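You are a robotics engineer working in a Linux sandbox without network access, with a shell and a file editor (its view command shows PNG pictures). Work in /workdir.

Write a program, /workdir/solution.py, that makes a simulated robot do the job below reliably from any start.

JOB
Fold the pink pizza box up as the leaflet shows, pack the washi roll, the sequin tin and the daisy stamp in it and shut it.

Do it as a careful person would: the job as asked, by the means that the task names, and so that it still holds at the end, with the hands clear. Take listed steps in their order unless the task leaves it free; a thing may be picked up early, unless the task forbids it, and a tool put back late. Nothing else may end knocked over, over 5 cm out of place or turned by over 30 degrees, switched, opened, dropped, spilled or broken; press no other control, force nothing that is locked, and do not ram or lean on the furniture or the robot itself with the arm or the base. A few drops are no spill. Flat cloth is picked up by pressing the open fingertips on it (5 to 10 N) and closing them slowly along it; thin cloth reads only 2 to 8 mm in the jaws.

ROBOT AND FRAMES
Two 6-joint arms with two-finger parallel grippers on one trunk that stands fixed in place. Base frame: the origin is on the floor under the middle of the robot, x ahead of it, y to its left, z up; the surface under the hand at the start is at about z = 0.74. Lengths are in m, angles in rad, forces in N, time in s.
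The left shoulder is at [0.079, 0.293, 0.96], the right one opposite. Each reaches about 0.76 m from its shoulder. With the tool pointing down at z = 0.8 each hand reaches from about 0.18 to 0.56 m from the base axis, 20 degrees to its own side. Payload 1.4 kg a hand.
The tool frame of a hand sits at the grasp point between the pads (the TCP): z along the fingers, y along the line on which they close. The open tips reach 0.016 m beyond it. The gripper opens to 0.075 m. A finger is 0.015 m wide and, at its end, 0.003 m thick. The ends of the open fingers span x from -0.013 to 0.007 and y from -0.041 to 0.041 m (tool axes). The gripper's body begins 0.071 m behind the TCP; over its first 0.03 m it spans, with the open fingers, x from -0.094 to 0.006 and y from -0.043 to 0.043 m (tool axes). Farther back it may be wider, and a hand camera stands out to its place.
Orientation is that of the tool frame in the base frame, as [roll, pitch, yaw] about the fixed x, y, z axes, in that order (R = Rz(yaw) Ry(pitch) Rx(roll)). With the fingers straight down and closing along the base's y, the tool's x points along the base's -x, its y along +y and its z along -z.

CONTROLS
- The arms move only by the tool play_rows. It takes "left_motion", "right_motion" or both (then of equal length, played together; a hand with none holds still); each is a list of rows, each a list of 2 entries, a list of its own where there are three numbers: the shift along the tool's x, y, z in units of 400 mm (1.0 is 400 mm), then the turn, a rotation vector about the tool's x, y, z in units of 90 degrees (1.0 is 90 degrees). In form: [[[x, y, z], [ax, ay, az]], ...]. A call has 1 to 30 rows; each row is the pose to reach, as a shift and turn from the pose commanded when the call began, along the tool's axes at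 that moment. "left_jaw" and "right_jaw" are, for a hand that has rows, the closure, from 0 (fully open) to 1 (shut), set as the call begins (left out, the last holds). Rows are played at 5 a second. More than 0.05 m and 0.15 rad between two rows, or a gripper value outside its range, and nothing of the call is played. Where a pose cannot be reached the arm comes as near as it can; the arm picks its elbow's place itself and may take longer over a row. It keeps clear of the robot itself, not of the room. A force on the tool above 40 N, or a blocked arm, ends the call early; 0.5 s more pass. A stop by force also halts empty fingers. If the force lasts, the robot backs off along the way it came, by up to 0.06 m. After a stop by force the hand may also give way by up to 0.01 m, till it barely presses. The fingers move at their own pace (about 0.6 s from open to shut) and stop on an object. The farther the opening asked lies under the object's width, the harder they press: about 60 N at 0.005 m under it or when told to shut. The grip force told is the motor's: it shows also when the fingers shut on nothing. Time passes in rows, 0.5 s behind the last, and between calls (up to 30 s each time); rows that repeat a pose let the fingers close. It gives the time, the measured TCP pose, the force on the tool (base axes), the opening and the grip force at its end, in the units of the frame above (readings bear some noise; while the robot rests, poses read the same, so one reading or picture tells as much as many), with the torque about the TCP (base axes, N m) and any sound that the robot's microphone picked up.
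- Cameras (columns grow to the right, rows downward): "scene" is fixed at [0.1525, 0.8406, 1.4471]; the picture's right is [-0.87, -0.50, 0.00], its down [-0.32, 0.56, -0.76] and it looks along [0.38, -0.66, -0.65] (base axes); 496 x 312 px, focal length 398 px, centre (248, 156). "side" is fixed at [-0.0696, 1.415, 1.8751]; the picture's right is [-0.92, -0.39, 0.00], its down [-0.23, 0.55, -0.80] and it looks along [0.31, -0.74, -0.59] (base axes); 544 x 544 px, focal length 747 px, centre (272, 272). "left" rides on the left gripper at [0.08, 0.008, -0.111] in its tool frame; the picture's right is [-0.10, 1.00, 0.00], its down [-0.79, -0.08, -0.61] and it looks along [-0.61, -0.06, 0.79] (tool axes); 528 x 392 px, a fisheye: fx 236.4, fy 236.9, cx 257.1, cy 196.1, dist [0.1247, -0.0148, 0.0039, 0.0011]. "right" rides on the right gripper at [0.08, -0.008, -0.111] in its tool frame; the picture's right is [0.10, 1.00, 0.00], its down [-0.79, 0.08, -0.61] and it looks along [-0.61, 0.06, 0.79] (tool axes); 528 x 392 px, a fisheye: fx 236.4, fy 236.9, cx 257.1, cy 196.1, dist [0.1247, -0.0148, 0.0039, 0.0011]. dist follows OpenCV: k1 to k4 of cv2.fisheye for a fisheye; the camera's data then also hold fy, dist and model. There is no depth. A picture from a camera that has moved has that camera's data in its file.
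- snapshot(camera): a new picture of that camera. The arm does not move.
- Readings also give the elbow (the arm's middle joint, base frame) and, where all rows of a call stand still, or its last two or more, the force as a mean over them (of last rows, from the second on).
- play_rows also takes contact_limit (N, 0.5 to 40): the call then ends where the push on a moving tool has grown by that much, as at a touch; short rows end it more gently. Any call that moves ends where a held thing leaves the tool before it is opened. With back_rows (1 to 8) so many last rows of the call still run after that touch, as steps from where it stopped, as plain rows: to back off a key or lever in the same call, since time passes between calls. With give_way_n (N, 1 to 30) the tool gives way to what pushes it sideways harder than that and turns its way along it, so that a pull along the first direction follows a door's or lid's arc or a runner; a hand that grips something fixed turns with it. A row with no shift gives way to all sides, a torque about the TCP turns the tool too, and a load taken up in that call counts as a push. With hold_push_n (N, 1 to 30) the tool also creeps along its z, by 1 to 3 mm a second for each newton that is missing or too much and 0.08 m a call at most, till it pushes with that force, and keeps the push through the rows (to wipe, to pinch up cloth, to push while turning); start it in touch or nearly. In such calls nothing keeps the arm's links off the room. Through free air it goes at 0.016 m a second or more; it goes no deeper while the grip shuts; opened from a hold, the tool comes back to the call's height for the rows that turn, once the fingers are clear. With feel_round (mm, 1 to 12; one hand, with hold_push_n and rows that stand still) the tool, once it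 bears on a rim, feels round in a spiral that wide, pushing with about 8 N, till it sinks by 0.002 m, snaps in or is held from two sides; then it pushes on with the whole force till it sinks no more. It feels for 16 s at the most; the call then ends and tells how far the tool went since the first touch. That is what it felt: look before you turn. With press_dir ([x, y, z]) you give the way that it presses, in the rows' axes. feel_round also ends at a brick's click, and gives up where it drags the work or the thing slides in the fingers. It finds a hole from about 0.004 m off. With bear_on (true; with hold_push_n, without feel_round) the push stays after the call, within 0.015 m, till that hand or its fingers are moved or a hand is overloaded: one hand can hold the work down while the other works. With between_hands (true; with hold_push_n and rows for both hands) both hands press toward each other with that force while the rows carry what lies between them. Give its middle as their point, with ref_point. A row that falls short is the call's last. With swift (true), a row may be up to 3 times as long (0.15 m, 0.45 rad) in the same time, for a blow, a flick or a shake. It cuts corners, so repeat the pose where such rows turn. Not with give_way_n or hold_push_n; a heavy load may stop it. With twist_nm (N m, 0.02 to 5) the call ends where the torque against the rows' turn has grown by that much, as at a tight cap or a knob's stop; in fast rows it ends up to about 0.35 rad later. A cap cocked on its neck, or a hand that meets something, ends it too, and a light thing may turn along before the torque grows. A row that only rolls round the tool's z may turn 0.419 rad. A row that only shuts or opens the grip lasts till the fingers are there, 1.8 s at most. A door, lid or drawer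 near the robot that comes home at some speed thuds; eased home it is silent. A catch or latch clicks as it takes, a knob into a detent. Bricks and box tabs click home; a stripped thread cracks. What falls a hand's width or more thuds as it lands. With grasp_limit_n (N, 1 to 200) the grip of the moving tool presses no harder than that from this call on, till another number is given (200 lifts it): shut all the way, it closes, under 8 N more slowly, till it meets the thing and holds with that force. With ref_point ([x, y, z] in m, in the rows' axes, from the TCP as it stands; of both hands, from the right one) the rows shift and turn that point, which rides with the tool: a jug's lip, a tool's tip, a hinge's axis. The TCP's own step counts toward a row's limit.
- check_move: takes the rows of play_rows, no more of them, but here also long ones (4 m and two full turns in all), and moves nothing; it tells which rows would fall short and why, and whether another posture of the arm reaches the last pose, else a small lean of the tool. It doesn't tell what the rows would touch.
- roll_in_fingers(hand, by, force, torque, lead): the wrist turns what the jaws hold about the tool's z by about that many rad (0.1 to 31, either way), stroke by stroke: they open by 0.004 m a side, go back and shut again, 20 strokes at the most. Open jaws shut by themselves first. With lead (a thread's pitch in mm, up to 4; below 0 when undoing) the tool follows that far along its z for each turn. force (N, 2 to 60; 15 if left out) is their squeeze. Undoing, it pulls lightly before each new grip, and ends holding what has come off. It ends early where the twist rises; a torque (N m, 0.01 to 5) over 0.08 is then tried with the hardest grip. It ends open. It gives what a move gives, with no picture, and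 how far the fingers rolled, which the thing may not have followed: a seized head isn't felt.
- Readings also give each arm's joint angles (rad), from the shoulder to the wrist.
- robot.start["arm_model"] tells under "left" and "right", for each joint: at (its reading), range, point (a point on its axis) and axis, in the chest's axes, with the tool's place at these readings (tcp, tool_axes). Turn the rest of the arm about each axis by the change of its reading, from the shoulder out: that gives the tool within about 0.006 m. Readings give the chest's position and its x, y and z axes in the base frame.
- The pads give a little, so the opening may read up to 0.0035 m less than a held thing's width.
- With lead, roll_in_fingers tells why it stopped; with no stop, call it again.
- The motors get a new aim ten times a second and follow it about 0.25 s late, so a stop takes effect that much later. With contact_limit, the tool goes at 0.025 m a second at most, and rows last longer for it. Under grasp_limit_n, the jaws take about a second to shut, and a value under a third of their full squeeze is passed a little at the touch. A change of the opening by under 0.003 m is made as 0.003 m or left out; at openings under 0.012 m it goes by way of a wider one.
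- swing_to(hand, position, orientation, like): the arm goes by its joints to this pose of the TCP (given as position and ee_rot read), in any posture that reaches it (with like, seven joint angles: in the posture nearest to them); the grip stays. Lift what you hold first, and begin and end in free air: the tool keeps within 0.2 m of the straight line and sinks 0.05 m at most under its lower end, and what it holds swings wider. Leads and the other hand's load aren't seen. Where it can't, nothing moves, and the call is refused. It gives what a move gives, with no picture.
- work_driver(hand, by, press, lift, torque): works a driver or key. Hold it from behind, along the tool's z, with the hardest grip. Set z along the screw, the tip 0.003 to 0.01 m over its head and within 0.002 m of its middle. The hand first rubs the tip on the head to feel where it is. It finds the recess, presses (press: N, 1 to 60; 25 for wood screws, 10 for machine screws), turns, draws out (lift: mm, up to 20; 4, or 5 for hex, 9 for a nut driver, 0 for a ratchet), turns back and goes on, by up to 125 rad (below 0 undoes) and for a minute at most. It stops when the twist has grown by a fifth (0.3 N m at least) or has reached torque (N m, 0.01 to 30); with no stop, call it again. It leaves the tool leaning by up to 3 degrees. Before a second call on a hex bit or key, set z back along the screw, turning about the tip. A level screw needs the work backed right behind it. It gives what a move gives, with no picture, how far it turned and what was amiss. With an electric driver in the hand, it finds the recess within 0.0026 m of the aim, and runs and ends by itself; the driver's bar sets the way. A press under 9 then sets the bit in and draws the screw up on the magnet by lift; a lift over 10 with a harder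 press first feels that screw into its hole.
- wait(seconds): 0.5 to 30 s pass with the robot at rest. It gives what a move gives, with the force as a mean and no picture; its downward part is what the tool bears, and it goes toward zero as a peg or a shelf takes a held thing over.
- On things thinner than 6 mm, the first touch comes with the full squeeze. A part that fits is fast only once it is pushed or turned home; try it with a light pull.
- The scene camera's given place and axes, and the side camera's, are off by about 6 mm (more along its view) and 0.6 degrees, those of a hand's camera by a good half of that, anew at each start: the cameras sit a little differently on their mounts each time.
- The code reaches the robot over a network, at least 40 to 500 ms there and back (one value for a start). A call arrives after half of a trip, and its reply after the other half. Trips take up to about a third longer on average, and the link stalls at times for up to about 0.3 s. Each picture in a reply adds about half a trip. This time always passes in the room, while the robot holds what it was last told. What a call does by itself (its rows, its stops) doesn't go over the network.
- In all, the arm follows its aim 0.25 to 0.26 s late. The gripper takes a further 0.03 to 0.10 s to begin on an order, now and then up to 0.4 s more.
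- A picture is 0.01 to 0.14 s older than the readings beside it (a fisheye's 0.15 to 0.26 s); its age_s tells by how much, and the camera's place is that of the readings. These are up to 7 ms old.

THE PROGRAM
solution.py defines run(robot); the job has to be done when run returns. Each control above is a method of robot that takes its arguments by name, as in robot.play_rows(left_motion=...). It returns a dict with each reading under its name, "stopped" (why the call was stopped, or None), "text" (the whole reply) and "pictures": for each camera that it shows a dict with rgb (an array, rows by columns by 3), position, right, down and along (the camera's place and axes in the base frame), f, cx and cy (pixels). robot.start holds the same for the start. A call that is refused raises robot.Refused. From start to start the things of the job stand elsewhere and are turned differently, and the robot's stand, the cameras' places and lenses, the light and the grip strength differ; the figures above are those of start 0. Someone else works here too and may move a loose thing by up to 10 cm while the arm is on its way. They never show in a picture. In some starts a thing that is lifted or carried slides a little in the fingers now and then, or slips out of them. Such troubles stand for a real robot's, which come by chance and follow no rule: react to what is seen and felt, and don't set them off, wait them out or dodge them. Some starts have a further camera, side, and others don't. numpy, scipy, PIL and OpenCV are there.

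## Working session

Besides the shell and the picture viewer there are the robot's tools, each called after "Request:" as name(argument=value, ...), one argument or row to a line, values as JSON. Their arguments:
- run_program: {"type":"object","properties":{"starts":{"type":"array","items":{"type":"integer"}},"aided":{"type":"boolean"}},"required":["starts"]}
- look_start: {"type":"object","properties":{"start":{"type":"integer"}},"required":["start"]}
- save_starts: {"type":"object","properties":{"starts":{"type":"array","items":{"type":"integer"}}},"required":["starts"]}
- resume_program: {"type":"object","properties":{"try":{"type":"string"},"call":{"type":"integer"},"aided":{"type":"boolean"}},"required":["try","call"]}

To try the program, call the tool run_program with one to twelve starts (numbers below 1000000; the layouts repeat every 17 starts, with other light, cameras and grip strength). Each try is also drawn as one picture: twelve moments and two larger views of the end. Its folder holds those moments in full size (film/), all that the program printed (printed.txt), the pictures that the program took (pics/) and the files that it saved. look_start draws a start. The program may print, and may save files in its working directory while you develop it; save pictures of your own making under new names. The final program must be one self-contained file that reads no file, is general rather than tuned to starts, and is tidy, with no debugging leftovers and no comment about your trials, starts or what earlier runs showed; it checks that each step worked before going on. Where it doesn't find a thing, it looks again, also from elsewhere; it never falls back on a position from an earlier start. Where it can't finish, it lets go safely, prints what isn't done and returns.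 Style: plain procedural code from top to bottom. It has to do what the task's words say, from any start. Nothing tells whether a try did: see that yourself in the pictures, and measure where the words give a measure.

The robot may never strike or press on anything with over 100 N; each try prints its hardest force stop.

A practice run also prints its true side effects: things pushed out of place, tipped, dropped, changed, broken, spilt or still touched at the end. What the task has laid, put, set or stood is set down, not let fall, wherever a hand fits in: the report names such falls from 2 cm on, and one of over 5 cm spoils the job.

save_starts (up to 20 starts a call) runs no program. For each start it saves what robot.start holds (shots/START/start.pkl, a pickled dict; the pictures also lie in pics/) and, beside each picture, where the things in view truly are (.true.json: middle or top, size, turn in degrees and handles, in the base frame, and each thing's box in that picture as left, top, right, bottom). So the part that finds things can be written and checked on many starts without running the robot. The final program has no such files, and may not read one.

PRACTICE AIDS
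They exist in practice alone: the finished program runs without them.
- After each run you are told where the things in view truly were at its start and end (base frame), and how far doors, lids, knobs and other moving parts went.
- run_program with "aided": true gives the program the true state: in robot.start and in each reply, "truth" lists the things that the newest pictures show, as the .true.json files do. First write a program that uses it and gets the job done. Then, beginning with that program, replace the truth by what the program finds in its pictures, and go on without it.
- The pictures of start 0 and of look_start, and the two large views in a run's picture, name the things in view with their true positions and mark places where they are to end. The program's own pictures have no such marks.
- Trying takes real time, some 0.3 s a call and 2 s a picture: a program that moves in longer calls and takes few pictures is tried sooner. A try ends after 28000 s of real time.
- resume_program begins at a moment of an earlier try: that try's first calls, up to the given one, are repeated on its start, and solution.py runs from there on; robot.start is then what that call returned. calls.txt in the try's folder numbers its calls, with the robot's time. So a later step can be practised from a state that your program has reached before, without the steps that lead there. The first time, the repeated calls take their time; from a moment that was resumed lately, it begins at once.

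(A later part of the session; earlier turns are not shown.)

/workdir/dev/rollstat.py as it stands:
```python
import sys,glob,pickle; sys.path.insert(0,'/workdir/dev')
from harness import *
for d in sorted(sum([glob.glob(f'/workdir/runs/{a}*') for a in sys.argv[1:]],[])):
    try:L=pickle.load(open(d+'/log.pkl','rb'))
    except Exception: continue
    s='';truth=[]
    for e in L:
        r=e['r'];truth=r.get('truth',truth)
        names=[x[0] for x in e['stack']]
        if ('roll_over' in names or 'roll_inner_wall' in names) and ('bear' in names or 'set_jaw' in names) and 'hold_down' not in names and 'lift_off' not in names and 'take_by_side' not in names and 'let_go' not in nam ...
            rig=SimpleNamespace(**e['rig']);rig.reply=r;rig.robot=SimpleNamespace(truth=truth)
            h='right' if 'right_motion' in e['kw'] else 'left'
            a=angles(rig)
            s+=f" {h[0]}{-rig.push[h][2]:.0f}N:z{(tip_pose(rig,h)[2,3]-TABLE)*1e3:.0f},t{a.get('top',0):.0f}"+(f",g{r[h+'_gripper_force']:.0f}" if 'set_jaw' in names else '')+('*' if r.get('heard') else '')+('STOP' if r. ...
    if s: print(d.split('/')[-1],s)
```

Request:
run_program(
  starts=[9,7,10,11,12,13,15,16],
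  aided=true,
)

```text
start 9: the program ran to its end; ended at 877 s after 339 calls; force stops 0; side effects: none; picture: runs/088_start9/film.png
truly, at the start (base frame, m): pink pizza box middle [0.398, 0.118, 0.741], turned -132.0 degrees; washi roll middle [0.24, -0.28, 0.752], turned -53.0 degrees; pink pizza box inside top [0.4, 0.117, 0.743], turned -132.0 degrees; sequin tin middle [0.312, -0.256, 0.752], turned -41.0 degrees; daisy stamp middle [0.358, -0.197, 0.753], turned -61.0 degrees; pink pizza box right front ear middle [0.261, 0.106, 0.741], turned to -0.0 degrees (shut 90.0, open 0.0); pink pizza box right side middle [0.331, 0.043, 0.741], turned to -0.0 degrees (shut 90.0, open 0.0); goods tray middle [0.305, -0.247, 0.746], turned -53.0 degrees; pink pizza box front wall middle [0.329, 0.18, 0.741], turned to -0.0 degrees (shut 90.0, open 0.0); pink pizza box right back ear middle [0.401, -0.019, 0.741], turned to 0.0 degrees (shut 90.0, open 0.0); pink pizza box wall top middle [0.308, 0.198, 0.741], turned to -0.0 degrees (shut 90.0, open 0.0); pink pizza box inner wall middle [0.288, 0.216, 0.741], turned to 0.0 degrees (shut 90.0, open 0.0); pink pizza box back wall middle [0.468, 0.056, 0.741], turned to -0.0 degrees (shut 90.0, open 0.0); pink pizza box right lid wing middle [0.476, -0.072, 0.741], turned to 0.0 degrees (shut 90.0, open 0.0); pink pizza box left front ear middle [0.395, 0.256, 0.741], turned to -0.0 degrees (shut 90.0, open 0.0); pink pizza box left side middle [0.466, 0.193, 0.741], turned to -0.0 degrees (shut 90.0, open 0.0)
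truly, at the end (base frame, m): pink pizza box middle [0.351, 0.173, 0.742], turned 3.0 degrees; washi roll middle [0.24, -0.28, 0.752], turned -53.0 degrees; pink pizza box inside top [0.351, 0.175, 0.743], turned 3.0 degrees; sequin tin middle [0.312, -0.256, 0.752], turned -41.0 degrees; daisy stamp middle [0.358, -0.197, 0.753], turned -61.0 degrees; goods tray middle [0.305, -0.247, 0.746], turned -53.0 degrees; pink pizza box lid flap middle [0.336, 0.437, 0.742], turned to 0.7 degrees (shut 90.0, open 0.0); pink pizza box lid middle [0.34, 0.354, 0.742], turned to -0.2 degrees (shut 90.0, open 0.0); pink pizza box left lid wing middle [0.25, 0.352, 0.742], turned to 0.5 degrees (shut 90.0, open 0.0); pink pizza box right lid wing middle [0.43, 0.362, 0.742], turned to 0.6 degrees (shut 90.0, open 0.0); pink pizza box left back ear middle [0.295, 0.237, 0.768], turned to 86.7 degrees (shut 90.0, open 0.0); pink pizza box back wall middle [0.345, 0.266, 0.742], turned to 0.1 degrees (shut 90.0, open 0.0); pink pizza box right back ear middle [0.398, 0.243, 0.768], turned to 85.8 degrees (shut 90.0, open 0.0); pink pizza box left side middle [0.272, 0.168, 0.766], turned to 84.8 degrees (shut 90.0, open 0.0); pink pizza box right side middle [0.429, 0.177, 0.766], turned to 85.3 degrees (shut 90.0, open 0.0); pink pizza box wall top middle [0.356, 0.074, 0.783], turned to 21.2 degrees (shut 90.0, open 0.0)
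truly, parts that move: pink pizza box right front ear turns from 90 (shut) to 0 (open) degrees: -0 at the start, -13.5 to 148.2 on the way, 89 at the end; pink pizza box right side turns from 90 (shut) to 0 (open) degrees: -0 at the start, -0 to 142.8 on the way, 85.3 at the end; pink pizza box front wall turns from 90 (shut) to 0 (open) degrees: -0 at the start, -0.2 to 91 on the way, 52.5 at the end; pink pizza box right back ear turns from 90 (shut) to 0 (open) degrees: 0 at the start, -13.8 to 146.9 on the way, 85.8 at the end; pink pizza box wall top turns from 90 (shut) to 0 (open) degrees: -0 at the start, -6.2 to 98.3 on the way, 21.2 at the end; pink pizza box inner wall turns from 90 (shut) to 0 (open) degrees: 0 at the start, 0 to 128.7 on the way, 75.4 at the end; pink pizza box back wall turns from 90 (shut) to 0 (open) degrees: -0 at the start, -1.4 to 2.3 on the way, 0.1 at the end; pink pizza box right lid wing turns from 90 (shut) to 0 (open) degrees: 0 at the start, 0 to 0.9 on the way, 0.6 at the end
FAILED roll the inner wall over | retries: 3

start 7: the program ran to its end; ended at 1259 s after 448 calls; force stops 0; side effects: none; picture: runs/088_start7/film.png
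truly, at the start (base frame, m): pink pizza box middle [0.383, 0.184, 0.741], turned -71.0 degrees; washi roll middle [0.404, -0.13, 0.752], turned 86.0 degrees; pink pizza box inside top [0.384, 0.185, 0.743], turned -71.0 degrees; sequin tin middle [0.334, -0.101, 0.752], turned 98.0 degrees; daisy stamp middle [0.26, -0.116, 0.753], turned 78.0 degrees; pink pizza box inner wall middle [0.243, 0.136, 0.741], turned to 0.0 degrees (shut 90.0, open 0.0); pink pizza box wall top middle [0.269, 0.144, 0.741], turned to -0.0 degrees (shut 90.0, open 0.0); pink pizza box front wall middle [0.294, 0.153, 0.741], turned to -0.0 degrees (shut 90.0, open 0.0); goods tray middle [0.333, -0.113, 0.746], turned 86.0 degrees; pink pizza box right front ear middle [0.326, 0.058, 0.741], turned to -0.0 degrees (shut 90.0, open 0.0); pink pizza box left front ear middle [0.26, 0.248, 0.741], turned to -0.0 degrees (shut 90.0, open 0.0); pink pizza box right side middle [0.416, 0.089, 0.741], turned to -0.0 degrees (shut 90.0, open 0.0); pink pizza box left side middle [0.349, 0.279, 0.741], turned to -0.0 degrees (shut 90.0, open 0.0); pink pizza box back wall middle [0.471, 0.215, 0.741], turned to -0.0 degrees (shut 90.0, open 0.0); pink pizza box right back ear middle [0.503, 0.12, 0.741], turned to 0.0 degrees (shut 90.0, open 0.0); pink pizza box left back ear middle [0.437, 0.309, 0.741], turned to 0.0 degrees (shut 90.0, open 0.0)
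truly, at the end (base frame, m): pink pizza box middle [0.42, 0.171, 0.741], turned 8.0 degrees; washi roll middle [0.41, 0.211, 0.751], turned 158.0 degrees; pink pizza box inside top [0.419, 0.172, 0.743], turned 8.0 degrees; sequin tin middle [0.392, 0.164, 0.751], turned 177.0 degrees; daisy stamp middle [0.455, 0.164, 0.752], turned -8.0 degrees; goods tray middle [0.336, -0.114, 0.746], turned 86.0 degrees; pink pizza box left back ear middle [0.361, 0.229, 0.766], turned to 89.6 degrees (shut 90.0, open 0.0); pink pizza box left front ear middle [0.382, 0.099, 0.766], turned to 89.6 degrees (shut 90.0, open 0.0); pink pizza box back wall middle [0.41, 0.239, 0.766], turned to 89.9 degrees (shut 90.0, open 0.0); pink pizza box wall top middle [0.429, 0.105, 0.79], turned to 86.7 degrees (shut 90.0, open 0.0); pink pizza box front wall middle [0.429, 0.102, 0.766], turned to 89.4 degrees (shut 90.0, open 0.0); pink pizza box inner wall middle [0.428, 0.109, 0.766], turned to 92.4 degrees (shut 90.0, open 0.0); pink pizza box lid flap middle [0.428, 0.113, 0.767], turned to 88.7 degrees (shut 90.0, open 0.0); pink pizza box right back ear middle [0.46, 0.243, 0.766], turned to 89.6 degrees (shut 90.0, open 0.0); pink pizza box left side middle [0.344, 0.16, 0.766], turned to 89.3 degrees (shut 90.0, open 0.0); pink pizza box left lid wing middle [0.348, 0.163, 0.77], turned to 89.2 degrees (shut 90.0, open 0.0)
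truly, parts that move: pink pizza box inner wall turns from 90 (shut) to 0 (open) degrees: 0 at the start, 0 to 108.3 on the way, 92.4 at the end; pink pizza box wall top turns from 90 (shut) to 0 (open) degrees: -0 at the start, -0.3 to 98.1 on the way, 86.7 at the end; pink pizza box front wall turns from 90 (shut) to 0 (open) degrees: -0 at the start, -1.8 to 91.2 on the way, 89.4 at the end; pink pizza box right front ear turns from 90 (shut) to 0 (open) degrees: -0 at the start, -12 to 150 on the way, 89.6 at the end; pink pizza box left front ear turns from 90 (shut) to 0 (open) degrees: -0 at the start, -11.3 to 147.1 on the way, 89.6 at the end; pink pizza box right side turns from 90 (shut) to 0 (open) degrees: -0 at the start, -0 to 142.1 on the way, 89.3 at the end; pink pizza box left side turns from 90 (shut) to 0 (open) degrees: -0 at the start, -0 to 141.7 on the way, 89.3 at the end; pink pizza box back wall turns from 90 (shut) to 0 (open) degrees: -0 at the start, -0.9 to 90.6 on the way, 89.9 at the end
all steps done | retries: 0

start 10: the program ran to its end; ended at 1313 s after 473 calls; force stops 0; side effects: none; picture: runs/088_start10/film.png
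truly, at the start (base frame, m): pink pizza box middle [0.416, 0.132, 0.741], turned -28.0 degrees; washi roll middle [0.412, -0.125, 0.752], turned -61.0 degrees; pink pizza box inside top [0.416, 0.134, 0.743], turned -28.0 degrees; sequin tin middle [0.487, -0.111, 0.752], turned -49.0 degrees; daisy stamp middle [0.54, -0.058, 0.753], turned -69.0 degrees; pink pizza box left side middle [0.326, 0.179, 0.741], turned to -0.0 degrees (shut 90.0, open 0.0); pink pizza box left front ear middle [0.282, 0.095, 0.741], turned to -0.0 degrees (shut 90.0, open 0.0); pink pizza box left back ear middle [0.369, 0.261, 0.741], turned to 0.0 degrees (shut 90.0, open 0.0); pink pizza box front wall middle [0.372, 0.05, 0.741], turned to -0.0 degrees (shut 90.0, open 0.0); pink pizza box wall top middle [0.36, 0.025, 0.741], turned to -0.0 degrees (shut 90.0, open 0.0); pink pizza box inner wall middle [0.347, 0.001, 0.741], turned to 0.0 degrees (shut 90.0, open 0.0); pink pizza box back wall middle [0.459, 0.215, 0.741], turned to -0.0 degrees (shut 90.0, open 0.0); pink pizza box right side middle [0.505, 0.086, 0.741], turned to -0.0 degrees (shut 90.0, open 0.0); pink pizza box left lid wing middle [0.421, 0.337, 0.741], turned to 0.0 degrees (shut 90.0, open 0.0); pink pizza box right front ear middle [0.461, 0.002, 0.741], turned to -0.0 degrees (shut 90.0, open 0.0); pink pizza box lid middle [0.5, 0.293, 0.741], turned to 0.0 degrees (shut 90.0, open 0.0)
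truly, at the end (base frame, m): pink pizza box middle [0.417, 0.172, 0.741], turned 9.0 degrees; pink pizza box inside top [0.416, 0.174, 0.743], turned 9.0 degrees; pink pizza box left back ear middle [0.357, 0.229, 0.766], turned to 89.4 degrees (shut 90.0, open 0.0); pink pizza box left front ear middle [0.38, 0.099, 0.766], turned to 89.6 degrees (shut 90.0, open 0.0); pink pizza box back wall middle [0.405, 0.241, 0.766], turned to 87.3 degrees (shut 90.0, open 0.0); pink pizza box wall top middle [0.427, 0.107, 0.79], turned to 87.4 degrees (shut 90.0, open 0.0); pink pizza box front wall middle [0.428, 0.104, 0.766], turned to 89.4 degrees (shut 90.0, open 0.0); pink pizza box lid flap middle [0.426, 0.115, 0.772], turned to 87.7 degrees (shut 90.0, open 0.0); pink pizza box inner wall middle [0.426, 0.111, 0.766], turned to 91.8 degrees (shut 90.0, open 0.0); pink pizza box right back ear middle [0.455, 0.245, 0.766], turned to 89.4 degrees (shut 90.0, open 0.0); goods tray middle [0.482, -0.101, 0.746], turned -61.0 degrees; pink pizza box left side middle [0.341, 0.16, 0.766], turned to 89.2 degrees (shut 90.0, open 0.0); pink pizza box left lid wing middle [0.345, 0.165, 0.773], turned to 89.6 degrees (shut 90.0, open 0.0); pink pizza box lid middle [0.415, 0.179, 0.791], turned to 91.8 degrees (shut 90.0, open 0.0); pink pizza box right front ear middle [0.474, 0.114, 0.766], turned to 89.6 degrees (shut 90.0, open 0.0); pink pizza box right side middle [0.492, 0.184, 0.766], turned to 89.2 degrees (shut 90.0, open 0.0)
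truly, parts that move: pink pizza box left side turns from 90 (shut) to 0 (open) degrees: -0 at the start, -0 to 142.1 on the way, 89.2 at the end; pink pizza box left front ear turns from 90 (shut) to 0 (open) degrees: -0 at the start, -12 to 148.2 on the way, 89.6 at the end; pink pizza box left back ear turns from 90 (shut) to 0 (open) degrees: 0 at the start, -12.3 to 147.9 on the way, 89.4 at the end; pink pizza box front wall turns from 90 (shut) to 0 (open) degrees: -0 at the start, -0.1 to 91.1 on the way, 89.4 at the end; pink pizza box wall top turns from 90 (shut) to 0 (open) degrees: -0 at the start, -0.3 to 98.4 on the way, 87.4 at the end; pink pizza box inner wall turns from 90 (shut) to 0 (open) degrees: 0 at the start, 0 to 109 on the way, 91.8 at the end; pink pizza box back wall turns from 90 (shut) to 0 (open) degrees: -0 at the start, -1 to 90.6 on the way, 87.3 at the end; pink pizza box right side turns from 90 (shut) to 0 (open) degrees: -0 at the start, -0 to 142.4 on the way, 89.2 at the end
all steps done | retries: 0

start 11: the program ran to its end; ended at 964 s after 341 calls; force stops 0; side effects: none; picture: runs/088_start11/film.png
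truly, at the start (base frame, m): pink pizza box middle [0.446, 0.184, 0.741], turned -52.0 degrees; washi roll middle [0.481, -0.12, 0.752], turned 68.0 degrees; pink pizza box inside top [0.448, 0.186, 0.743], turned -52.0 degrees; sequin tin middle [0.423, -0.071, 0.752], turned 80.0 degrees; daisy stamp middle [0.349, -0.062, 0.753], turned 60.0 degrees; pink pizza box left front ear middle [0.31, 0.206, 0.741], turned to -0.0 degrees (shut 90.0, open 0.0); pink pizza box left side middle [0.385, 0.264, 0.741], turned to -0.0 degrees (shut 90.0, open 0.0); pink pizza box front wall middle [0.373, 0.127, 0.741], turned to -0.0 degrees (shut 90.0, open 0.0); pink pizza box wall top middle [0.351, 0.11, 0.741], turned to -0.0 degrees (shut 90.0, open 0.0); pink pizza box inner wall middle [0.33, 0.094, 0.741], turned to 0.0 degrees (shut 90.0, open 0.0); goods tray middle [0.419, -0.082, 0.746], turned 68.0 degrees; pink pizza box left back ear middle [0.458, 0.321, 0.741], turned to 0.0 degrees (shut 90.0, open 0.0); pink pizza box right front ear middle [0.433, 0.047, 0.741], turned to -0.0 degrees (shut 90.0, open 0.0); pink pizza box back wall middle [0.52, 0.242, 0.741], turned to -0.0 degrees (shut 90.0, open 0.0); pink pizza box right side middle [0.508, 0.105, 0.741], turned to -0.0 degrees (shut 90.0, open 0.0); pink pizza box right back ear middle [0.581, 0.162, 0.741], turned to 0.0 degrees (shut 90.0, open 0.0)
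truly, at the end (base frame, m): pink pizza box middle [0.34, 0.186, 0.741], turned 3.0 degrees; washi roll middle [0.481, -0.12, 0.752], turned 68.0 degrees; pink pizza box inside top [0.34, 0.188, 0.743], turned 3.0 degrees; sequin tin middle [0.423, -0.071, 0.752], turned 80.0 degrees; daisy stamp middle [0.349, -0.062, 0.753], turned 60.0 degrees; pink pizza box lid flap middle [0.326, 0.451, 0.742], turned to 0.3 degrees (shut 90.0, open 0.0); pink pizza box lid middle [0.33, 0.367, 0.742], turned to -0.0 degrees (shut 90.0, open 0.0); pink pizza box left lid wing middle [0.24, 0.365, 0.742], turned to 0.5 degrees (shut 90.0, open 0.0); pink pizza box right lid wing middle [0.42, 0.375, 0.742], turned to 0.6 degrees (shut 90.0, open 0.0); pink pizza box left back ear middle [0.287, 0.251, 0.766], turned to 86.9 degrees (shut 90.0, open 0.0); pink pizza box back wall middle [0.335, 0.28, 0.742], turned to 0.0 degrees (shut 90.0, open 0.0); pink pizza box right back ear middle [0.386, 0.257, 0.766], turned to 85.8 degrees (shut 90.0, open 0.0); goods tray middle [0.419, -0.082, 0.746], turned 68.0 degrees; pink pizza box left side middle [0.263, 0.182, 0.766], turned to 89.3 degrees (shut 90.0, open 0.0); pink pizza box right side middle [0.417, 0.191, 0.766], turned to 89.3 degrees (shut 90.0, open 0.0); pink pizza box wall top middle [0.344, 0.12, 0.79], turned to 90.4 degrees (shut 90.0, open 0.0)
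truly, parts that move: pink pizza box left front ear turns from 90 (shut) to 0 (open) degrees: -0 at the start, -11.4 to 148.2 on the way, 89.6 at the end; pink pizza box left side turns from 90 (shut) to 0 (open) degrees: -0 at the start, -0.1 to 141.8 on the way, 89.3 at the end; pink pizza box front wall turns from 90 (shut) to 0 (open) degrees: -0 at the start, -0.1 to 91.6 on the way, 89.4 at the end; pink pizza box wall top turns from 90 (shut) to 0 (open) degrees: -0 at the start, -0.3 to 98.3 on the way, 90.4 at the end; pink pizza box inner wall turns from 90 (shut) to 0 (open) degrees: 0 at the start, 0 to 108.1 on the way, 88.7 at the end; pink pizza box left back ear turns from 90 (shut) to 0 (open) degrees: 0 at the start, -11.6 to 148.2 on the way, 86.9 at the end; pink pizza box right front ear turns from 90 (shut) to 0 (open) degrees: -0 at the start, -9.8 to 148.2 on the way, 89.6 at the end; pink pizza box back wall turns from 90 (shut) to 0 (open) degrees: -0 at the start, -0.8 to 1.8 on the way, 0 at the end
FAILED fold the back wall up | retries: 3

start 12: the program ran to its end; ended at 1254 s after 484 calls; force stops 0; side effects: none; picture: runs/088_start12/film.png
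truly, at the start (base frame, m): pink pizza box middle [0.477, 0.243, 0.741], turned 16.0 degrees; washi roll middle [0.566, -0.067, 0.752], turned 75.0 degrees; pink pizza box inside top [0.476, 0.244, 0.743], turned 16.0 degrees; sequin tin middle [0.503, -0.025, 0.752], turned 87.0 degrees; daisy stamp middle [0.428, -0.026, 0.753], turned 67.0 degrees; pink pizza box left back ear middle [0.355, 0.304, 0.741], turned to 0.0 degrees (shut 90.0, open 0.0); pink pizza box left side middle [0.38, 0.215, 0.741], turned to -0.0 degrees (shut 90.0, open 0.0); pink pizza box left lid wing middle [0.34, 0.395, 0.741], turned to 0.0 degrees (shut 90.0, open 0.0); pink pizza box left front ear middle [0.407, 0.124, 0.741], turned to -0.0 degrees (shut 90.0, open 0.0); pink pizza box back wall middle [0.451, 0.332, 0.741], turned to -0.0 degrees (shut 90.0, open 0.0); pink pizza box lid middle [0.427, 0.417, 0.741], turned to 0.0 degrees (shut 90.0, open 0.0); pink pizza box front wall middle [0.503, 0.153, 0.741], turned to -0.0 degrees (shut 90.0, open 0.0); pink pizza box wall top middle [0.51, 0.127, 0.741], turned to -0.0 degrees (shut 90.0, open 0.0); pink pizza box inner wall middle [0.518, 0.101, 0.741], turned to 0.0 degrees (shut 90.0, open 0.0); pink pizza box right back ear middle [0.548, 0.359, 0.741], turned to 0.0 degrees (shut 90.0, open 0.0); pink pizza box right side middle [0.574, 0.27, 0.741], turned to -0.0 degrees (shut 90.0, open 0.0)
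truly, at the end (base frame, m): pink pizza box middle [0.42, 0.173, 0.741], turned 8.0 degrees; sequin tin middle [0.396, 0.158, 0.751], turned 173.0 degrees; pink pizza box left back ear middle [0.361, 0.231, 0.766], turned to 89.4 degrees (shut 90.0, open 0.0); pink pizza box left front ear middle [0.382, 0.101, 0.766], turned to 89.6 degrees (shut 90.0, open 0.0); pink pizza box back wall middle [0.409, 0.243, 0.766], turned to 87.3 degrees (shut 90.0, open 0.0); pink pizza box wall top middle [0.429, 0.108, 0.79], turned to 85.6 degrees (shut 90.0, open 0.0); pink pizza box front wall middle [0.43, 0.105, 0.766], turned to 89.4 degrees (shut 90.0, open 0.0); pink pizza box lid flap middle [0.428, 0.116, 0.772], turned to 87.5 degrees (shut 90.0, open 0.0); pink pizza box inner wall middle [0.429, 0.112, 0.766], turned to 93.5 degrees (shut 90.0, open 0.0); goods tray middle [0.494, -0.038, 0.746], turned 79.0 degrees; pink pizza box lid middle [0.418, 0.18, 0.79], turned to 92.0 degrees (shut 90.0, open 0.0); pink pizza box left side middle [0.343, 0.162, 0.766], turned to 89.2 degrees (shut 90.0, open 0.0); pink pizza box left lid wing middle [0.347, 0.167, 0.772], turned to 89.1 degrees (shut 90.0, open 0.0); pink pizza box right front ear middle [0.476, 0.115, 0.766], turned to 89.6 degrees (shut 90.0, open 0.0); pink pizza box right lid wing middle [0.49, 0.188, 0.772], turned to 89.4 degrees (shut 90.0, open 0.0); pink pizza box right side middle [0.496, 0.184, 0.766], turned to 89.2 degrees (shut 90.0, open 0.0)
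truly, parts that move: pink pizza box left back ear turns from 90 (shut) to 0 (open) degrees: 0 at the start, -11.3 to 147.7 on the way, 89.4 at the end; pink pizza box left side turns from 90 (shut) to 0 (open) degrees: -0 at the start, -0 to 141.6 on the way, 89.2 at the end; pink pizza box left lid wing turns from 90 (shut) to 0 (open) degrees: 0 at the start, -0.9 to 151.3 on the way, 89.1 at the end; pink pizza box left front ear turns from 90 (shut) to 0 (open) degrees: -0 at the start, -11 to 147.4 on the way, 89.6 at the end; pink pizza box back wall turns from 90 (shut) to 0 (open) degrees: -0 at the start, -2.7 to 90.5 on the way, 87.3 at the end; pink pizza box lid turns from 90 (shut) to 0 (open) degrees: 0 at the start, -1.1 to 92 on the way, 92 at the end; pink pizza box front wall turns from 90 (shut) to 0 (open) degrees: -0 at the start, -0.8 to 91.3 on the way, 89.4 at the end; pink pizza box wall top turns from 90 (shut) to 0 (open) degrees: -0 at the start, -0.2 to 97.5 on the way, 85.6 at the end
all steps done | retries: 0

start 13: the program ran to its end; ended at 1292 s after 477 calls; force stops 0; side effects: none; picture: runs/088_start13/film.png
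truly, at the start (base frame, m): pink pizza box middle [0.365, 0.073, 0.741], turned -83.0 degrees; washi roll middle [0.55, -0.173, 0.752], turned 131.0 degrees; pink pizza box inside top [0.366, 0.073, 0.743], turned -83.0 degrees; sequin tin middle [0.48, -0.202, 0.752], turned 143.0 degrees; daisy stamp middle [0.439, -0.264, 0.753], turned 123.0 degrees; goods tray middle [0.488, -0.211, 0.746], turned 131.0 degrees; pink pizza box front wall middle [0.272, 0.061, 0.741], turned to -0.0 degrees (shut 90.0, open 0.0); pink pizza box wall top middle [0.245, 0.058, 0.741], turned to -0.0 degrees (shut 90.0, open 0.0); pink pizza box inner wall middle [0.218, 0.055, 0.741], turned to 0.0 degrees (shut 90.0, open 0.0); pink pizza box right front ear middle [0.283, -0.039, 0.741], turned to -0.0 degrees (shut 90.0, open 0.0); pink pizza box left front ear middle [0.258, 0.161, 0.741], turned to -0.0 degrees (shut 90.0, open 0.0); pink pizza box right side middle [0.377, -0.027, 0.741], turned to -0.0 degrees (shut 90.0, open 0.0); pink pizza box left side middle [0.352, 0.173, 0.741], turned to -0.0 degrees (shut 90.0, open 0.0); pink pizza box back wall middle [0.457, 0.085, 0.741], turned to -0.0 degrees (shut 90.0, open 0.0); pink pizza box right back ear middle [0.469, -0.015, 0.741], turned to 0.0 degrees (shut 90.0, open 0.0); pink pizza box left back ear middle [0.444, 0.185, 0.741], turned to 0.0 degrees (shut 90.0, open 0.0)
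truly, at the end (base frame, m): pink pizza box middle [0.411, 0.181, 0.741], turned 27.0 degrees; washi roll middle [0.39, 0.213, 0.751], turned -127.0 degrees; pink pizza box inside top [0.41, 0.182, 0.743], turned 27.0 degrees; sequin tin middle [0.384, 0.168, 0.751], turned -95.0 degrees; daisy stamp middle [0.442, 0.181, 0.752], turned -168.0 degrees; pink pizza box lid flap middle [0.313, 0.371, 0.857], turned to 63.9 degrees (shut 90.0, open 0.0); pink pizza box right lid wing middle [0.404, 0.352, 0.819], turned to 89.5 degrees (shut 90.0, open 0.0); pink pizza box lid middle [0.336, 0.326, 0.803], turned to -0.9 degrees (shut 90.0, open 0.0); pink pizza box left lid wing middle [0.275, 0.286, 0.819], turned to 89.0 degrees (shut 90.0, open 0.0); pink pizza box back wall middle [0.37, 0.26, 0.755], turned to 33.6 degrees (shut 90.0, open 0.0); goods tray middle [0.488, -0.214, 0.746], turned 131.0 degrees; pink pizza box right back ear middle [0.425, 0.264, 0.766], turned to 86.4 degrees (shut 90.0, open 0.0); pink pizza box left back ear middle [0.335, 0.217, 0.766], turned to 87.2 degrees (shut 90.0, open 0.0); pink pizza box right side middle [0.48, 0.216, 0.766], turned to 87.8 degrees (shut 90.0, open 0.0); pink pizza box left side middle [0.342, 0.145, 0.766], turned to 87.8 degrees (shut 90.0, open 0.0); pink pizza box inner wall middle [0.444, 0.116, 0.79], turned to 65.1 degrees (shut 90.0, open 0.0)
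truly, parts that move: pink pizza box front wall turns from 90 (shut) to 0 (open) degrees: -0 at the start, -0.5 to 91.6 on the way, 53.2 at the end; pink pizza box wall top turns from 90 (shut) to 0 (open) degrees: -0 at the start, -0.3 to 98 on the way, 53.2 at the end; pink pizza box inner wall turns from 90 (shut) to 0 (open) degrees: 0 at the start, 0 to 113.3 on the way, 65.1 at the end; pink pizza box right front ear turns from 90 (shut) to 0 (open) degrees: -0 at the start, -12.5 to 147.9 on the way, 87.3 at the end; pink pizza box left front ear turns from 90 (shut) to 0 (open) degrees: -0 at the start, -12 to 147.8 on the way, 87.2 at the end; pink pizza box right side turns from 90 (shut) to 0 (open) degrees: -0 at the start, -0 to 142.3 on the way, 87.8 at the end; pink pizza box left side turns from 90 (shut) to 0 (open) degrees: -0 at the start, -0 to 142.1 on the way, 87.8 at the end; pink pizza box back wall turns from 90 (shut) to 0 (open) degrees: -0 at the start, -1 to 87.5 on the way, 33.6 at the end
FAILED shut the lid | retries: 3

start 15: the program ran to its end; ended at 1321 s after 517 calls; force stops 0; side effects: none; picture: runs/088_start15/film.png
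truly, at the start (base frame, m): pink pizza box middle [0.452, 0.18, 0.741], turned -19.0 degrees; washi roll middle [0.454, -0.085, 0.752], turned -117.0 degrees; pink pizza box inside top [0.453, 0.181, 0.743], turned -19.0 degrees; sequin tin middle [0.507, -0.139, 0.752], turned -105.0 degrees; daisy stamp middle [0.58, -0.155, 0.753], turned -125.0 degrees; goods tray middle [0.512, -0.129, 0.746], turned -117.0 degrees; pink pizza box left front ear middle [0.326, 0.123, 0.741], turned to -0.0 degrees (shut 90.0, open 0.0); pink pizza box left side middle [0.357, 0.213, 0.741], turned to -0.0 degrees (shut 90.0, open 0.0); pink pizza box front wall middle [0.422, 0.092, 0.741], turned to -0.0 degrees (shut 90.0, open 0.0); pink pizza box wall top middle [0.413, 0.066, 0.741], turned to -0.0 degrees (shut 90.0, open 0.0); pink pizza box inner wall middle [0.404, 0.04, 0.741], turned to 0.0 degrees (shut 90.0, open 0.0); pink pizza box left back ear middle [0.388, 0.3, 0.741], turned to 0.0 degrees (shut 90.0, open 0.0); pink pizza box back wall middle [0.483, 0.268, 0.741], turned to -0.0 degrees (shut 90.0, open 0.0); pink pizza box right front ear middle [0.516, 0.057, 0.741], turned to -0.0 degrees (shut 90.0, open 0.0); pink pizza box right side middle [0.547, 0.146, 0.741], turned to -0.0 degrees (shut 90.0, open 0.0); pink pizza box left lid wing middle [0.428, 0.383, 0.741], turned to 0.0 degrees (shut 90.0, open 0.0)
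truly, at the end (base frame, m): pink pizza box middle [0.407, 0.176, 0.741], turned 8.0 degrees; washi roll middle [0.397, 0.213, 0.751], turned -48.0 degrees; pink pizza box left back ear middle [0.348, 0.234, 0.766], turned to 89.6 degrees (shut 90.0, open 0.0); pink pizza box back wall middle [0.397, 0.244, 0.766], turned to 89.8 degrees (shut 90.0, open 0.0); pink pizza box wall top middle [0.416, 0.11, 0.79], turned to 86.4 degrees (shut 90.0, open 0.0); pink pizza box front wall middle [0.417, 0.107, 0.766], turned to 89.4 degrees (shut 90.0, open 0.0); pink pizza box inner wall middle [0.416, 0.114, 0.766], turned to 92.8 degrees (shut 90.0, open 0.0); pink pizza box lid flap middle [0.415, 0.118, 0.768], turned to 89.1 degrees (shut 90.0, open 0.0); pink pizza box left side middle [0.331, 0.165, 0.766], turned to 89.3 degrees (shut 90.0, open 0.0); pink pizza box left lid wing middle [0.335, 0.168, 0.77], turned to 88.8 degrees (shut 90.0, open 0.0); pink pizza box lid middle [0.406, 0.181, 0.788], turned to 91.1 degrees (shut 90.0, open 0.0); goods tray middle [0.512, -0.126, 0.746], turned -118.0 degrees; pink pizza box right lid wing middle [0.478, 0.189, 0.77], turned to 89.9 degrees (shut 90.0, open 0.0); pink pizza box right side middle [0.483, 0.187, 0.766], turned to 89.3 degrees (shut 90.0, open 0.0)
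truly, parts that move: pink pizza box left front ear turns from 90 (shut) to 0 (open) degrees: -0 at the start, -12.1 to 144.1 on the way, 89.6 at the end; pink pizza box left side turns from 90 (shut) to 0 (open) degrees: -0 at the start, -0 to 142.1 on the way, 89.3 at the end; pink pizza box front wall turns from 90 (shut) to 0 (open) degrees: -0 at the start, -1.4 to 91.6 on the way, 89.4 at the end; pink pizza box wall top turns from 90 (shut) to 0 (open) degrees: -0 at the start, -0.3 to 97.2 on the way, 86.4 at the end; pink pizza box inner wall turns from 90 (shut) to 0 (open) degrees: 0 at the start, 0 to 108.4 on the way, 92.8 at the end; pink pizza box left back ear turns from 90 (shut) to 0 (open) degrees: 0 at the start, -12.4 to 147.6 on the way, 89.6 at the end; pink pizza box back wall turns from 90 (shut) to 0 (open) degrees: -0 at the start, -0.9 to 90.5 on the way, 89.8 at the end; pink pizza box right front ear turns from 90 (shut) to 0 (open) degrees: -0 at the start, -10.5 to 147.6 on the way, 89.6 at the end
all steps done | retries: 2

start 16: the program ran to its end; ended at 1228 s after 439 calls; force stops 0; side effects: none; picture: runs/088_start16/film.png
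truly, at the start (base frame, m): pink pizza box middle [0.401, 0.193, 0.741], turned -96.0 degrees; washi roll middle [0.477, -0.075, 0.752], turned -171.0 degrees; pink pizza box inside top [0.403, 0.193, 0.743], turned -96.0 degrees; sequin tin middle [0.465, -0.15, 0.752], turned -159.0 degrees; daisy stamp middle [0.497, -0.217, 0.753], turned -179.0 degrees; pink pizza box front wall middle [0.308, 0.203, 0.741], turned to -0.0 degrees (shut 90.0, open 0.0); pink pizza box wall top middle [0.281, 0.205, 0.741], turned to -0.0 degrees (shut 90.0, open 0.0); pink pizza box right front ear middle [0.296, 0.103, 0.741], turned to -0.0 degrees (shut 90.0, open 0.0); pink pizza box inner wall middle [0.254, 0.208, 0.741], turned to 0.0 degrees (shut 90.0, open 0.0); pink pizza box right side middle [0.391, 0.093, 0.741], turned to -0.0 degrees (shut 90.0, open 0.0); pink pizza box left front ear middle [0.317, 0.303, 0.741], turned to -0.0 degrees (shut 90.0, open 0.0); pink pizza box left side middle [0.411, 0.293, 0.741], turned to -0.0 degrees (shut 90.0, open 0.0); goods tray middle [0.477, -0.148, 0.746], turned -171.0 degrees; pink pizza box back wall middle [0.494, 0.184, 0.741], turned to -0.0 degrees (shut 90.0, open 0.0); pink pizza box right back ear middle [0.483, 0.084, 0.741], turned to 0.0 degrees (shut 90.0, open 0.0); pink pizza box left back ear middle [0.504, 0.284, 0.741], turned to 0.0 degrees (shut 90.0, open 0.0)
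truly, at the end (base frame, m): pink pizza box middle [0.416, 0.174, 0.741], turned 9.0 degrees; sequin tin middle [0.388, 0.168, 0.751], turned -63.0 degrees; daisy stamp middle [0.457, 0.164, 0.752], turned 174.0 degrees; pink pizza box left back ear middle [0.357, 0.232, 0.766], turned to 89.6 degrees (shut 90.0, open 0.0); pink pizza box left front ear middle [0.38, 0.102, 0.766], turned to 89.6 degrees (shut 90.0, open 0.0); pink pizza box back wall middle [0.406, 0.243, 0.766], turned to 89.8 degrees (shut 90.0, open 0.0); pink pizza box wall top middle [0.427, 0.109, 0.79], turned to 85.9 degrees (shut 90.0, open 0.0); pink pizza box front wall middle [0.427, 0.106, 0.766], turned to 89.4 degrees (shut 90.0, open 0.0); pink pizza box inner wall middle [0.426, 0.113, 0.766], turned to 93.2 degrees (shut 90.0, open 0.0); pink pizza box lid flap middle [0.425, 0.116, 0.768], turned to 89.0 degrees (shut 90.0, open 0.0); pink pizza box left side middle [0.341, 0.162, 0.766], turned to 89.3 degrees (shut 90.0, open 0.0); pink pizza box left lid wing middle [0.345, 0.166, 0.77], turned to 89.5 degrees (shut 90.0, open 0.0); pink pizza box lid middle [0.416, 0.179, 0.788], turned to 91.1 degrees (shut 90.0, open 0.0); pink pizza box right front ear middle [0.474, 0.116, 0.766], turned to 89.6 degrees (shut 90.0, open 0.0); goods tray middle [0.479, -0.152, 0.746], turned -171.0 degrees; pink pizza box right lid wing middle [0.487, 0.188, 0.77], turned to 89.0 degrees (shut 90.0, open 0.0)
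truly, parts that move: pink pizza box front wall turns from 90 (shut) to 0 (open) degrees: -0 at the start, -0.1 to 91 on the way, 89.4 at the end; pink pizza box wall top turns from 90 (shut) to 0 (open) degrees: -0 at the start, -0.3 to 97.8 on the way, 85.9 at the end; pink pizza box right front ear turns from 90 (shut) to 0 (open) degrees: -0 at the start, -13.5 to 148 on the way, 89.6 at the end; pink pizza box inner wall turns from 90 (shut) to 0 (open) degrees: 0 at the start, 0 to 107.6 on the way, 93.2 at the end; pink pizza box right side turns from 90 (shut) to 0 (open) degrees: -0 at the start, -0 to 142.8 on the way, 89.3 at the end; pink pizza box left front ear turns from 90 (shut) to 0 (open) degrees: -0 at the start, -11.9 to 148.1 on the way, 89.6 at the end; pink pizza box left side turns from 90 (shut) to 0 (open) degrees: -0 at the start, -0 to 142 on the way, 89.3 at the end; pink pizza box back wall turns from 90 (shut) to 0 (open) degrees: -0 at the start, -0.9 to 90.6 on the way, 89.8 at the end
all steps done | retries: 0
```

```bash
cd /workdir; python3 dev/rollstat.py 088; for s in 9 11 13 15; do echo == $s; grep -v "stops so far" runs/088_start$s/trace.txt | awk '/#8 /{f=1} f' | cut -c1-250; done
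```

```text
088_start10  r-0N:z28,t71,g58 r-0N:z28,t71,g15 r-0N:z28,t71,g14 r14N:z25,t72 r17N:z26,t76 r20N:z25,t80* r-0N:z21,t80 r-0N:z21,t79,g0 l8N:z55,t80 l16N:z54,t88
088_start11  r-0N:z26,t72,g59 r-0N:z26,t72,g15 r-0N:z26,t72,g15 r14N:z24,t74 r17N:z24,t79 r20N:z9,t82* r-0N:z7,t82 r-0N:z8,t82,g0 l8N:z55,t83 l16N:z56,t89
088_start12  r-0N:z27,t70,g54 r-0N:z27,t70,g14 r-0N:z26,t70,g14 r14N:z27,t72 r17N:z27,t78 r20N:z27,t80* r-0N:z25,t80 r-0N:z25,t79,g0 l8N:z54,t80 l16N:z53,t88
088_start13  r-0N:z30,t70,g40 r-0N:z30,t70,g13 r-0N:z30,t70,g13 r14N:z27,t70 r17N:z27,t70 r20N:z25,t70 r22N:z25,t70 r-0N:z25,t70 r-0N:z25,t70,g0 l8N:z55,t70 l16N:z55,t70 l20N:z54,t71 l24N:z51,t71
088_start15  r-0N:z30,t72,g52 r-0N:z30,t72,g13 r-0N:z30,t72,g14 r14N:z27,t80* r-0N:z24,t80 r-0N:z24,t79,g0 l8N:z55,t79 l16N:z55,t88
088_start16  r-0N:z27,t73,g43 r-0N:z27,t73,g14 r-0N:z27,t73,g14 r14N:z25,t74 r17N:z24,t80* r-0N:z23,t80 r-0N:z24,t79,g0 l8N:z53,t80 l16N:z52,t88
088_start7  r-0N:z30,t70,g52 r-0N:z30,t72,g13 r-0N:z30,t72,g13 r14N:z30,t76 r17N:z30,t80* r-0N:z25,t80 r-0N:z25,t80,g0 l8N:z52,t80 l16N:z51,t87
088_start9  r-0N:z30,t73,g37 r-0N:z30,t74,g12 r-0N:z30,t74,g11 r-0N:z30,t74 r-0N:z30,t69,g0 r-0N:z49,t-6,g54 r-0N:z47,t3,g12 r-0N:z47,t4,g14 r-0N:z47,t5 r-0N:z40,t29,g0 r-0N:z22,t59,g26 r-0N:z22,t59,g26 r-0N:z22,t59,g26 r14N:z15,t60 r-0N:z14,t60 r-0N:z14,t39,g1
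== 9
[238 612s] #8 fold the front wall up: Ls=84 Rs=85 Lfe=88 Rfe=88 Lbe=87 Rbe=86 fw=50 top=1 box 368,335,-10 est+2-2+0
      fits l79r43
Tried to roll the inner wall over, but it didn't hold.
Tried to roll the inner wall over, but it didn't hold.
Tried to roll the inner wall over, but it didn't hold.
[329 846s] #9 roll the inner wall over: Lfe=88 Lbe=87 Rbe=86 fw=52 top=21 in=75 box 351,173,3 est+1-3+0
      fits l76r64 l71r57l73r53l68r66l81r63 l70r56l73r64l62r71l82r73 l86r61 l71r50l77r51l69r55l73r57l82r54
== 11
[238 694s] #8 fold the front wall up: Ls=84 Rs=84 Lfe=88 Rfe=88 Lbe=88 Rbe=86 fw=49 box 355,331,-9 est+13-1-1
      fits l76r70
   [270] ['heard: click, click']
[288 841s] #9 roll the inner wall over: Ls=89 Rs=89 Lbe=87 Rbe=86 top=90 box 340,186,3 est+10+0-1
      fits l75r76 l68r70l76r78l73r92l84r89 l84r86
   [289] ["right hand out of reach, approached as far as the arm can: row 14 (row 14: the arm would meet the robot's body; short by 0.019 m and 0.0 rad)"]
Tried to fold the back wall up, but a move ended early (right hand out of reach, approached as far as the arm can: row 14 (row 14: the arm would meet the robot's body; short by 0.019 m and 0.0 rad)).
   [305] ["right hand out of reach, approached as far as the arm can: row 16 (row 16: the arm would meet the robot's body; short by 0.019 m and 0.0 rad)"]
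Tried to fold the back wall up, but a move ended early (right hand out of reach, approached as far as the arm can: row 16 (row 16: the arm would meet the robot's body; short by 0.019 m and 0.0 rad)).
   [321] ["right hand out of reach, approached as far as the arm can: row 16 (row 16: the arm would meet the robot's body; short by 0.018 m and 0.0 rad)"]
Tried to fold the back wall up, but a move ended early (right hand out of reach, approached as far as the arm can: row 16 (row 16: the arm would meet the robot's body; short by 0.018 m and 0.0 rad)).
[331 945s] #10 fold the back wall up: Ls=89 Rs=89 Lbe=87 Rbe=86 top=90 box 340,186,3 est+10-0-1
      fits s42s79l79r84 s60s76l81r82
== 13
[227 642s] #8 fold the front wall up: Ls=82 Rs=85 Lfe=88 Rfe=88 Lbe=87 Rbe=86 fw=50 top=1 box 371,334,-9 est-3-3-1
      fits l81r50
[282 795s] #9 roll the inner wall over: Ls=88 Rs=88 Lfe=90 Lbe=87 Rbe=86 top=70 box 358,186,3 est-4-3-0
      fits l77r52 l57r62l68r68l73r75l78r80 l76r75
[299 846s] #10 fold the back wall up: Ls=88 Rs=88 Lfe=90 Rfe=90 Lbe=88 Rbe=87 fw=90 top=70 in=110 bw=42 flap=1 box 467,181,31 tilt 1 est-3-7-0
      fits l77 l77
[318 906s] #11 fold the left wing in: Ls=88 Rs=88 Lfe=90 Rfe=90 Lbe=88 Rbe=87 fw=90 top=69 in=111 bw=43 flap=-1 box 462,194,33 tilt 7 est-4-4-1
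      fits l51r11 l81r30
[336 960s] #12 fold the right wing in: Ls=88 Rs=88 Lfe=90 Rfe=90 Lbe=88 Rbe=87 fw=90 top=68 in=112 bw=42 Rw=90 box 405,184,62 tilt 1 est-3-6-1
      fits l88r61 l83r60
[353 1012s] #13 fold the flap in: Ls=88 Rs=88 Lfe=90 Rfe=90 Lbe=88 Rbe=87 fw=90 top=67 in=113 bw=38 flap=64 box 432,189,8 tilt 1 est-2-7-0
      fits l80r36 l81r48
[380 1073s] #14 pack the washi roll: Lbe=88 Rbe=87 fw=54 top=52 in=65 bw=36 Lw=89 Rw=90 flap=64 box 345,149,10 est-5-7-0 wa(-3,38,11 e-1-5) se(72,-369,12 e-8-8) da(21,-424,13 e-8-9)
      fits l57r37 l59r63
[400 1118s] #15 pack the sequin tin: Lbe=88 Rbe=87 fw=54 top=52 in=65 bw=36 Lw=89 Rw=90 flap=64 box 345,149,10 est-4-6-0 wa(-3,38,11 e-2-5) se(-30,1,11 e-3-4) da(21,-426,13 e-9-8)
      fits l56r34
[420 1164s] #16 pack the daisy stamp: Lbe=88 Rbe=87 fw=54 top=52 in=65 bw=36 Lw=89 Rw=90 flap=64 box 345,149,10 est-4-7-1 wa(-3,38,11 e-1-6) se(-30,1,11 e-2-5) da(28,-12,12 e-0-9)
      fits l63r30
   [421] ["right hand out of reach, approached as far as the arm can: row 14 (row 14: the arm would meet the robot's body; short by 0.009 m and 0.0 rad)"]
Tried to shut the lid, but a move ended early (right hand out of reach, approached as far as the arm can: row 14 (row 14: the arm would meet the robot's body; short by 0.009 m and 0.0 rad)).
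Tried to shut the lid, but the card wasn't between the fingers.
Tried to shut the lid, but the card wasn't between the fingers.
[467 1274s] #17 shut the lid: Ls=88 Rs=88 Lbe=87 Rbe=86 in=65 bw=34 Lw=89 Rw=90 flap=64 box 411,181,27 est-32-40-9 wa(-4,38,11) se(-30,1,11) da(28,-14,12)
      fits s83s20l21r39s86s58l48r23 s87s30l25r13
== 15
[260 671s] #8 fold the front wall up: Ls=84 Rs=84 Lfe=86 Rfe=88 Lbe=87 Rbe=86 fw=50 top=1 box 358,336,-10 est+13-3+0
      fits l78r65
   [290] ['heard: click, click']
[308 804s] #9 roll the inner wall over: Ls=89 Rs=89 Lfe=90 Lbe=87 Rbe=86 top=89 box 340,187,3 est+11-3-0
      fits l75r79 l58r76l65r93l76r97l87r92 l89r91
   [309] ["right hand out of reach, approached as far as the arm can: row 14 (row 14: the arm would meet the robot's body; short by 0.013 m and 0.0 rad)"]
Tried to fold the back wall up, but a move ended early (right hand out of reach, approached as far as the arm can: row 14 (row 14: the arm would meet the robot's body; short by 0.013 m and 0.0 rad)).
   [325] ["right hand out of reach, approached as far as the arm can: row 16 (row 16: the arm would meet the robot's body; short by 0.011 m and 0.0 rad)"]
Tried to fold the back wall up, but a move ended early (right hand out of reach, approached as far as the arm can: row 16 (row 16: the arm would meet the robot's body; short by 0.011 m and 0.0 rad)).
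[357 916s] #10 fold the back wall up: Ls=89 Rs=89 Lbe=88 Rbe=86 fw=90 top=87 in=93 bw=42 flap=1 box 452,186,31 tilt 1 est+12-4+0
      fits s85s60l82r76 s82s63l87r63 l81 l86
[376 974s] #11 fold the left wing in: Ls=89 Rs=89 Lfe=90 Lbe=88 Rbe=86 fw=90 top=87 in=94 bw=42 lid=-1 Lw=89 flap=-1 box 447,195,33 tilt 6 est+15-6-1
      fits l74r30 l80r49
[394 1026s] #12 fold the right wing in: Ls=89 Rs=89 Lfe=90 Lbe=88 Rbe=86 fw=90 top=87 in=94 bw=42 Lw=89 Rw=90 box 389,186,62 tilt 1 est+14-4-0
      fits l90r57 l90r55
[411 1073s] #13 fold the flap in: Ls=89 Rs=89 Lfe=90 Lbe=87 Rbe=86 fw=90 top=87 in=94 bw=36 Lw=89 flap=64 box 419,190,9 tilt 1 est+15-6-0
      fits l73r35 l83r55
[438 1130s] #14 pack the washi roll: Lfe=90 Lbe=87 Rbe=86 fw=89 top=86 bw=35 Lw=89 Rw=90 flap=64 box 337,158,12 est+13-5-1 wa(-3,38,11 e+14-3) se(104,-325,12 e+12-6) da(172,-355,13 e+15-8)
      fits l88r72 l81r77
[461 1178s] #15 pack the sequin tin: Lfe=90 Lbe=87 Rbe=86 fw=89 top=86 bw=35 Lw=89 Rw=90 flap=64 box 337,158,12 est+13-4-1 wa(-3,38,11 e+14-5) se(-24,-12,11 e+14-3) da(172,-355,13 e+15-9)
      fits l84r60
[481 1223s] #16 pack the daisy stamp: Lfe=90 Lbe=87 Rbe=86 fw=89 top=86 bw=35 Lw=89 Rw=90 flap=64 box 338,159,12 est+12-6-1 wa(-4,38,11 e+15-4) se(-24,-11,11 e+15-4) da(25,-12,12 e+16-6)
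      fits l87r84
[517 1321s] #17 shut the lid: Ls=89 Rs=89 Lbe=90 Rbe=90 fw=89 top=86 in=93 bw=90 lid=91 Lw=89 Rw=90 flap=89 box 407,176,8 est+14-3-0 wa(-5,38,11)
      fits l74r67 l58r72l51r75l77r74l79r87l76r90
```

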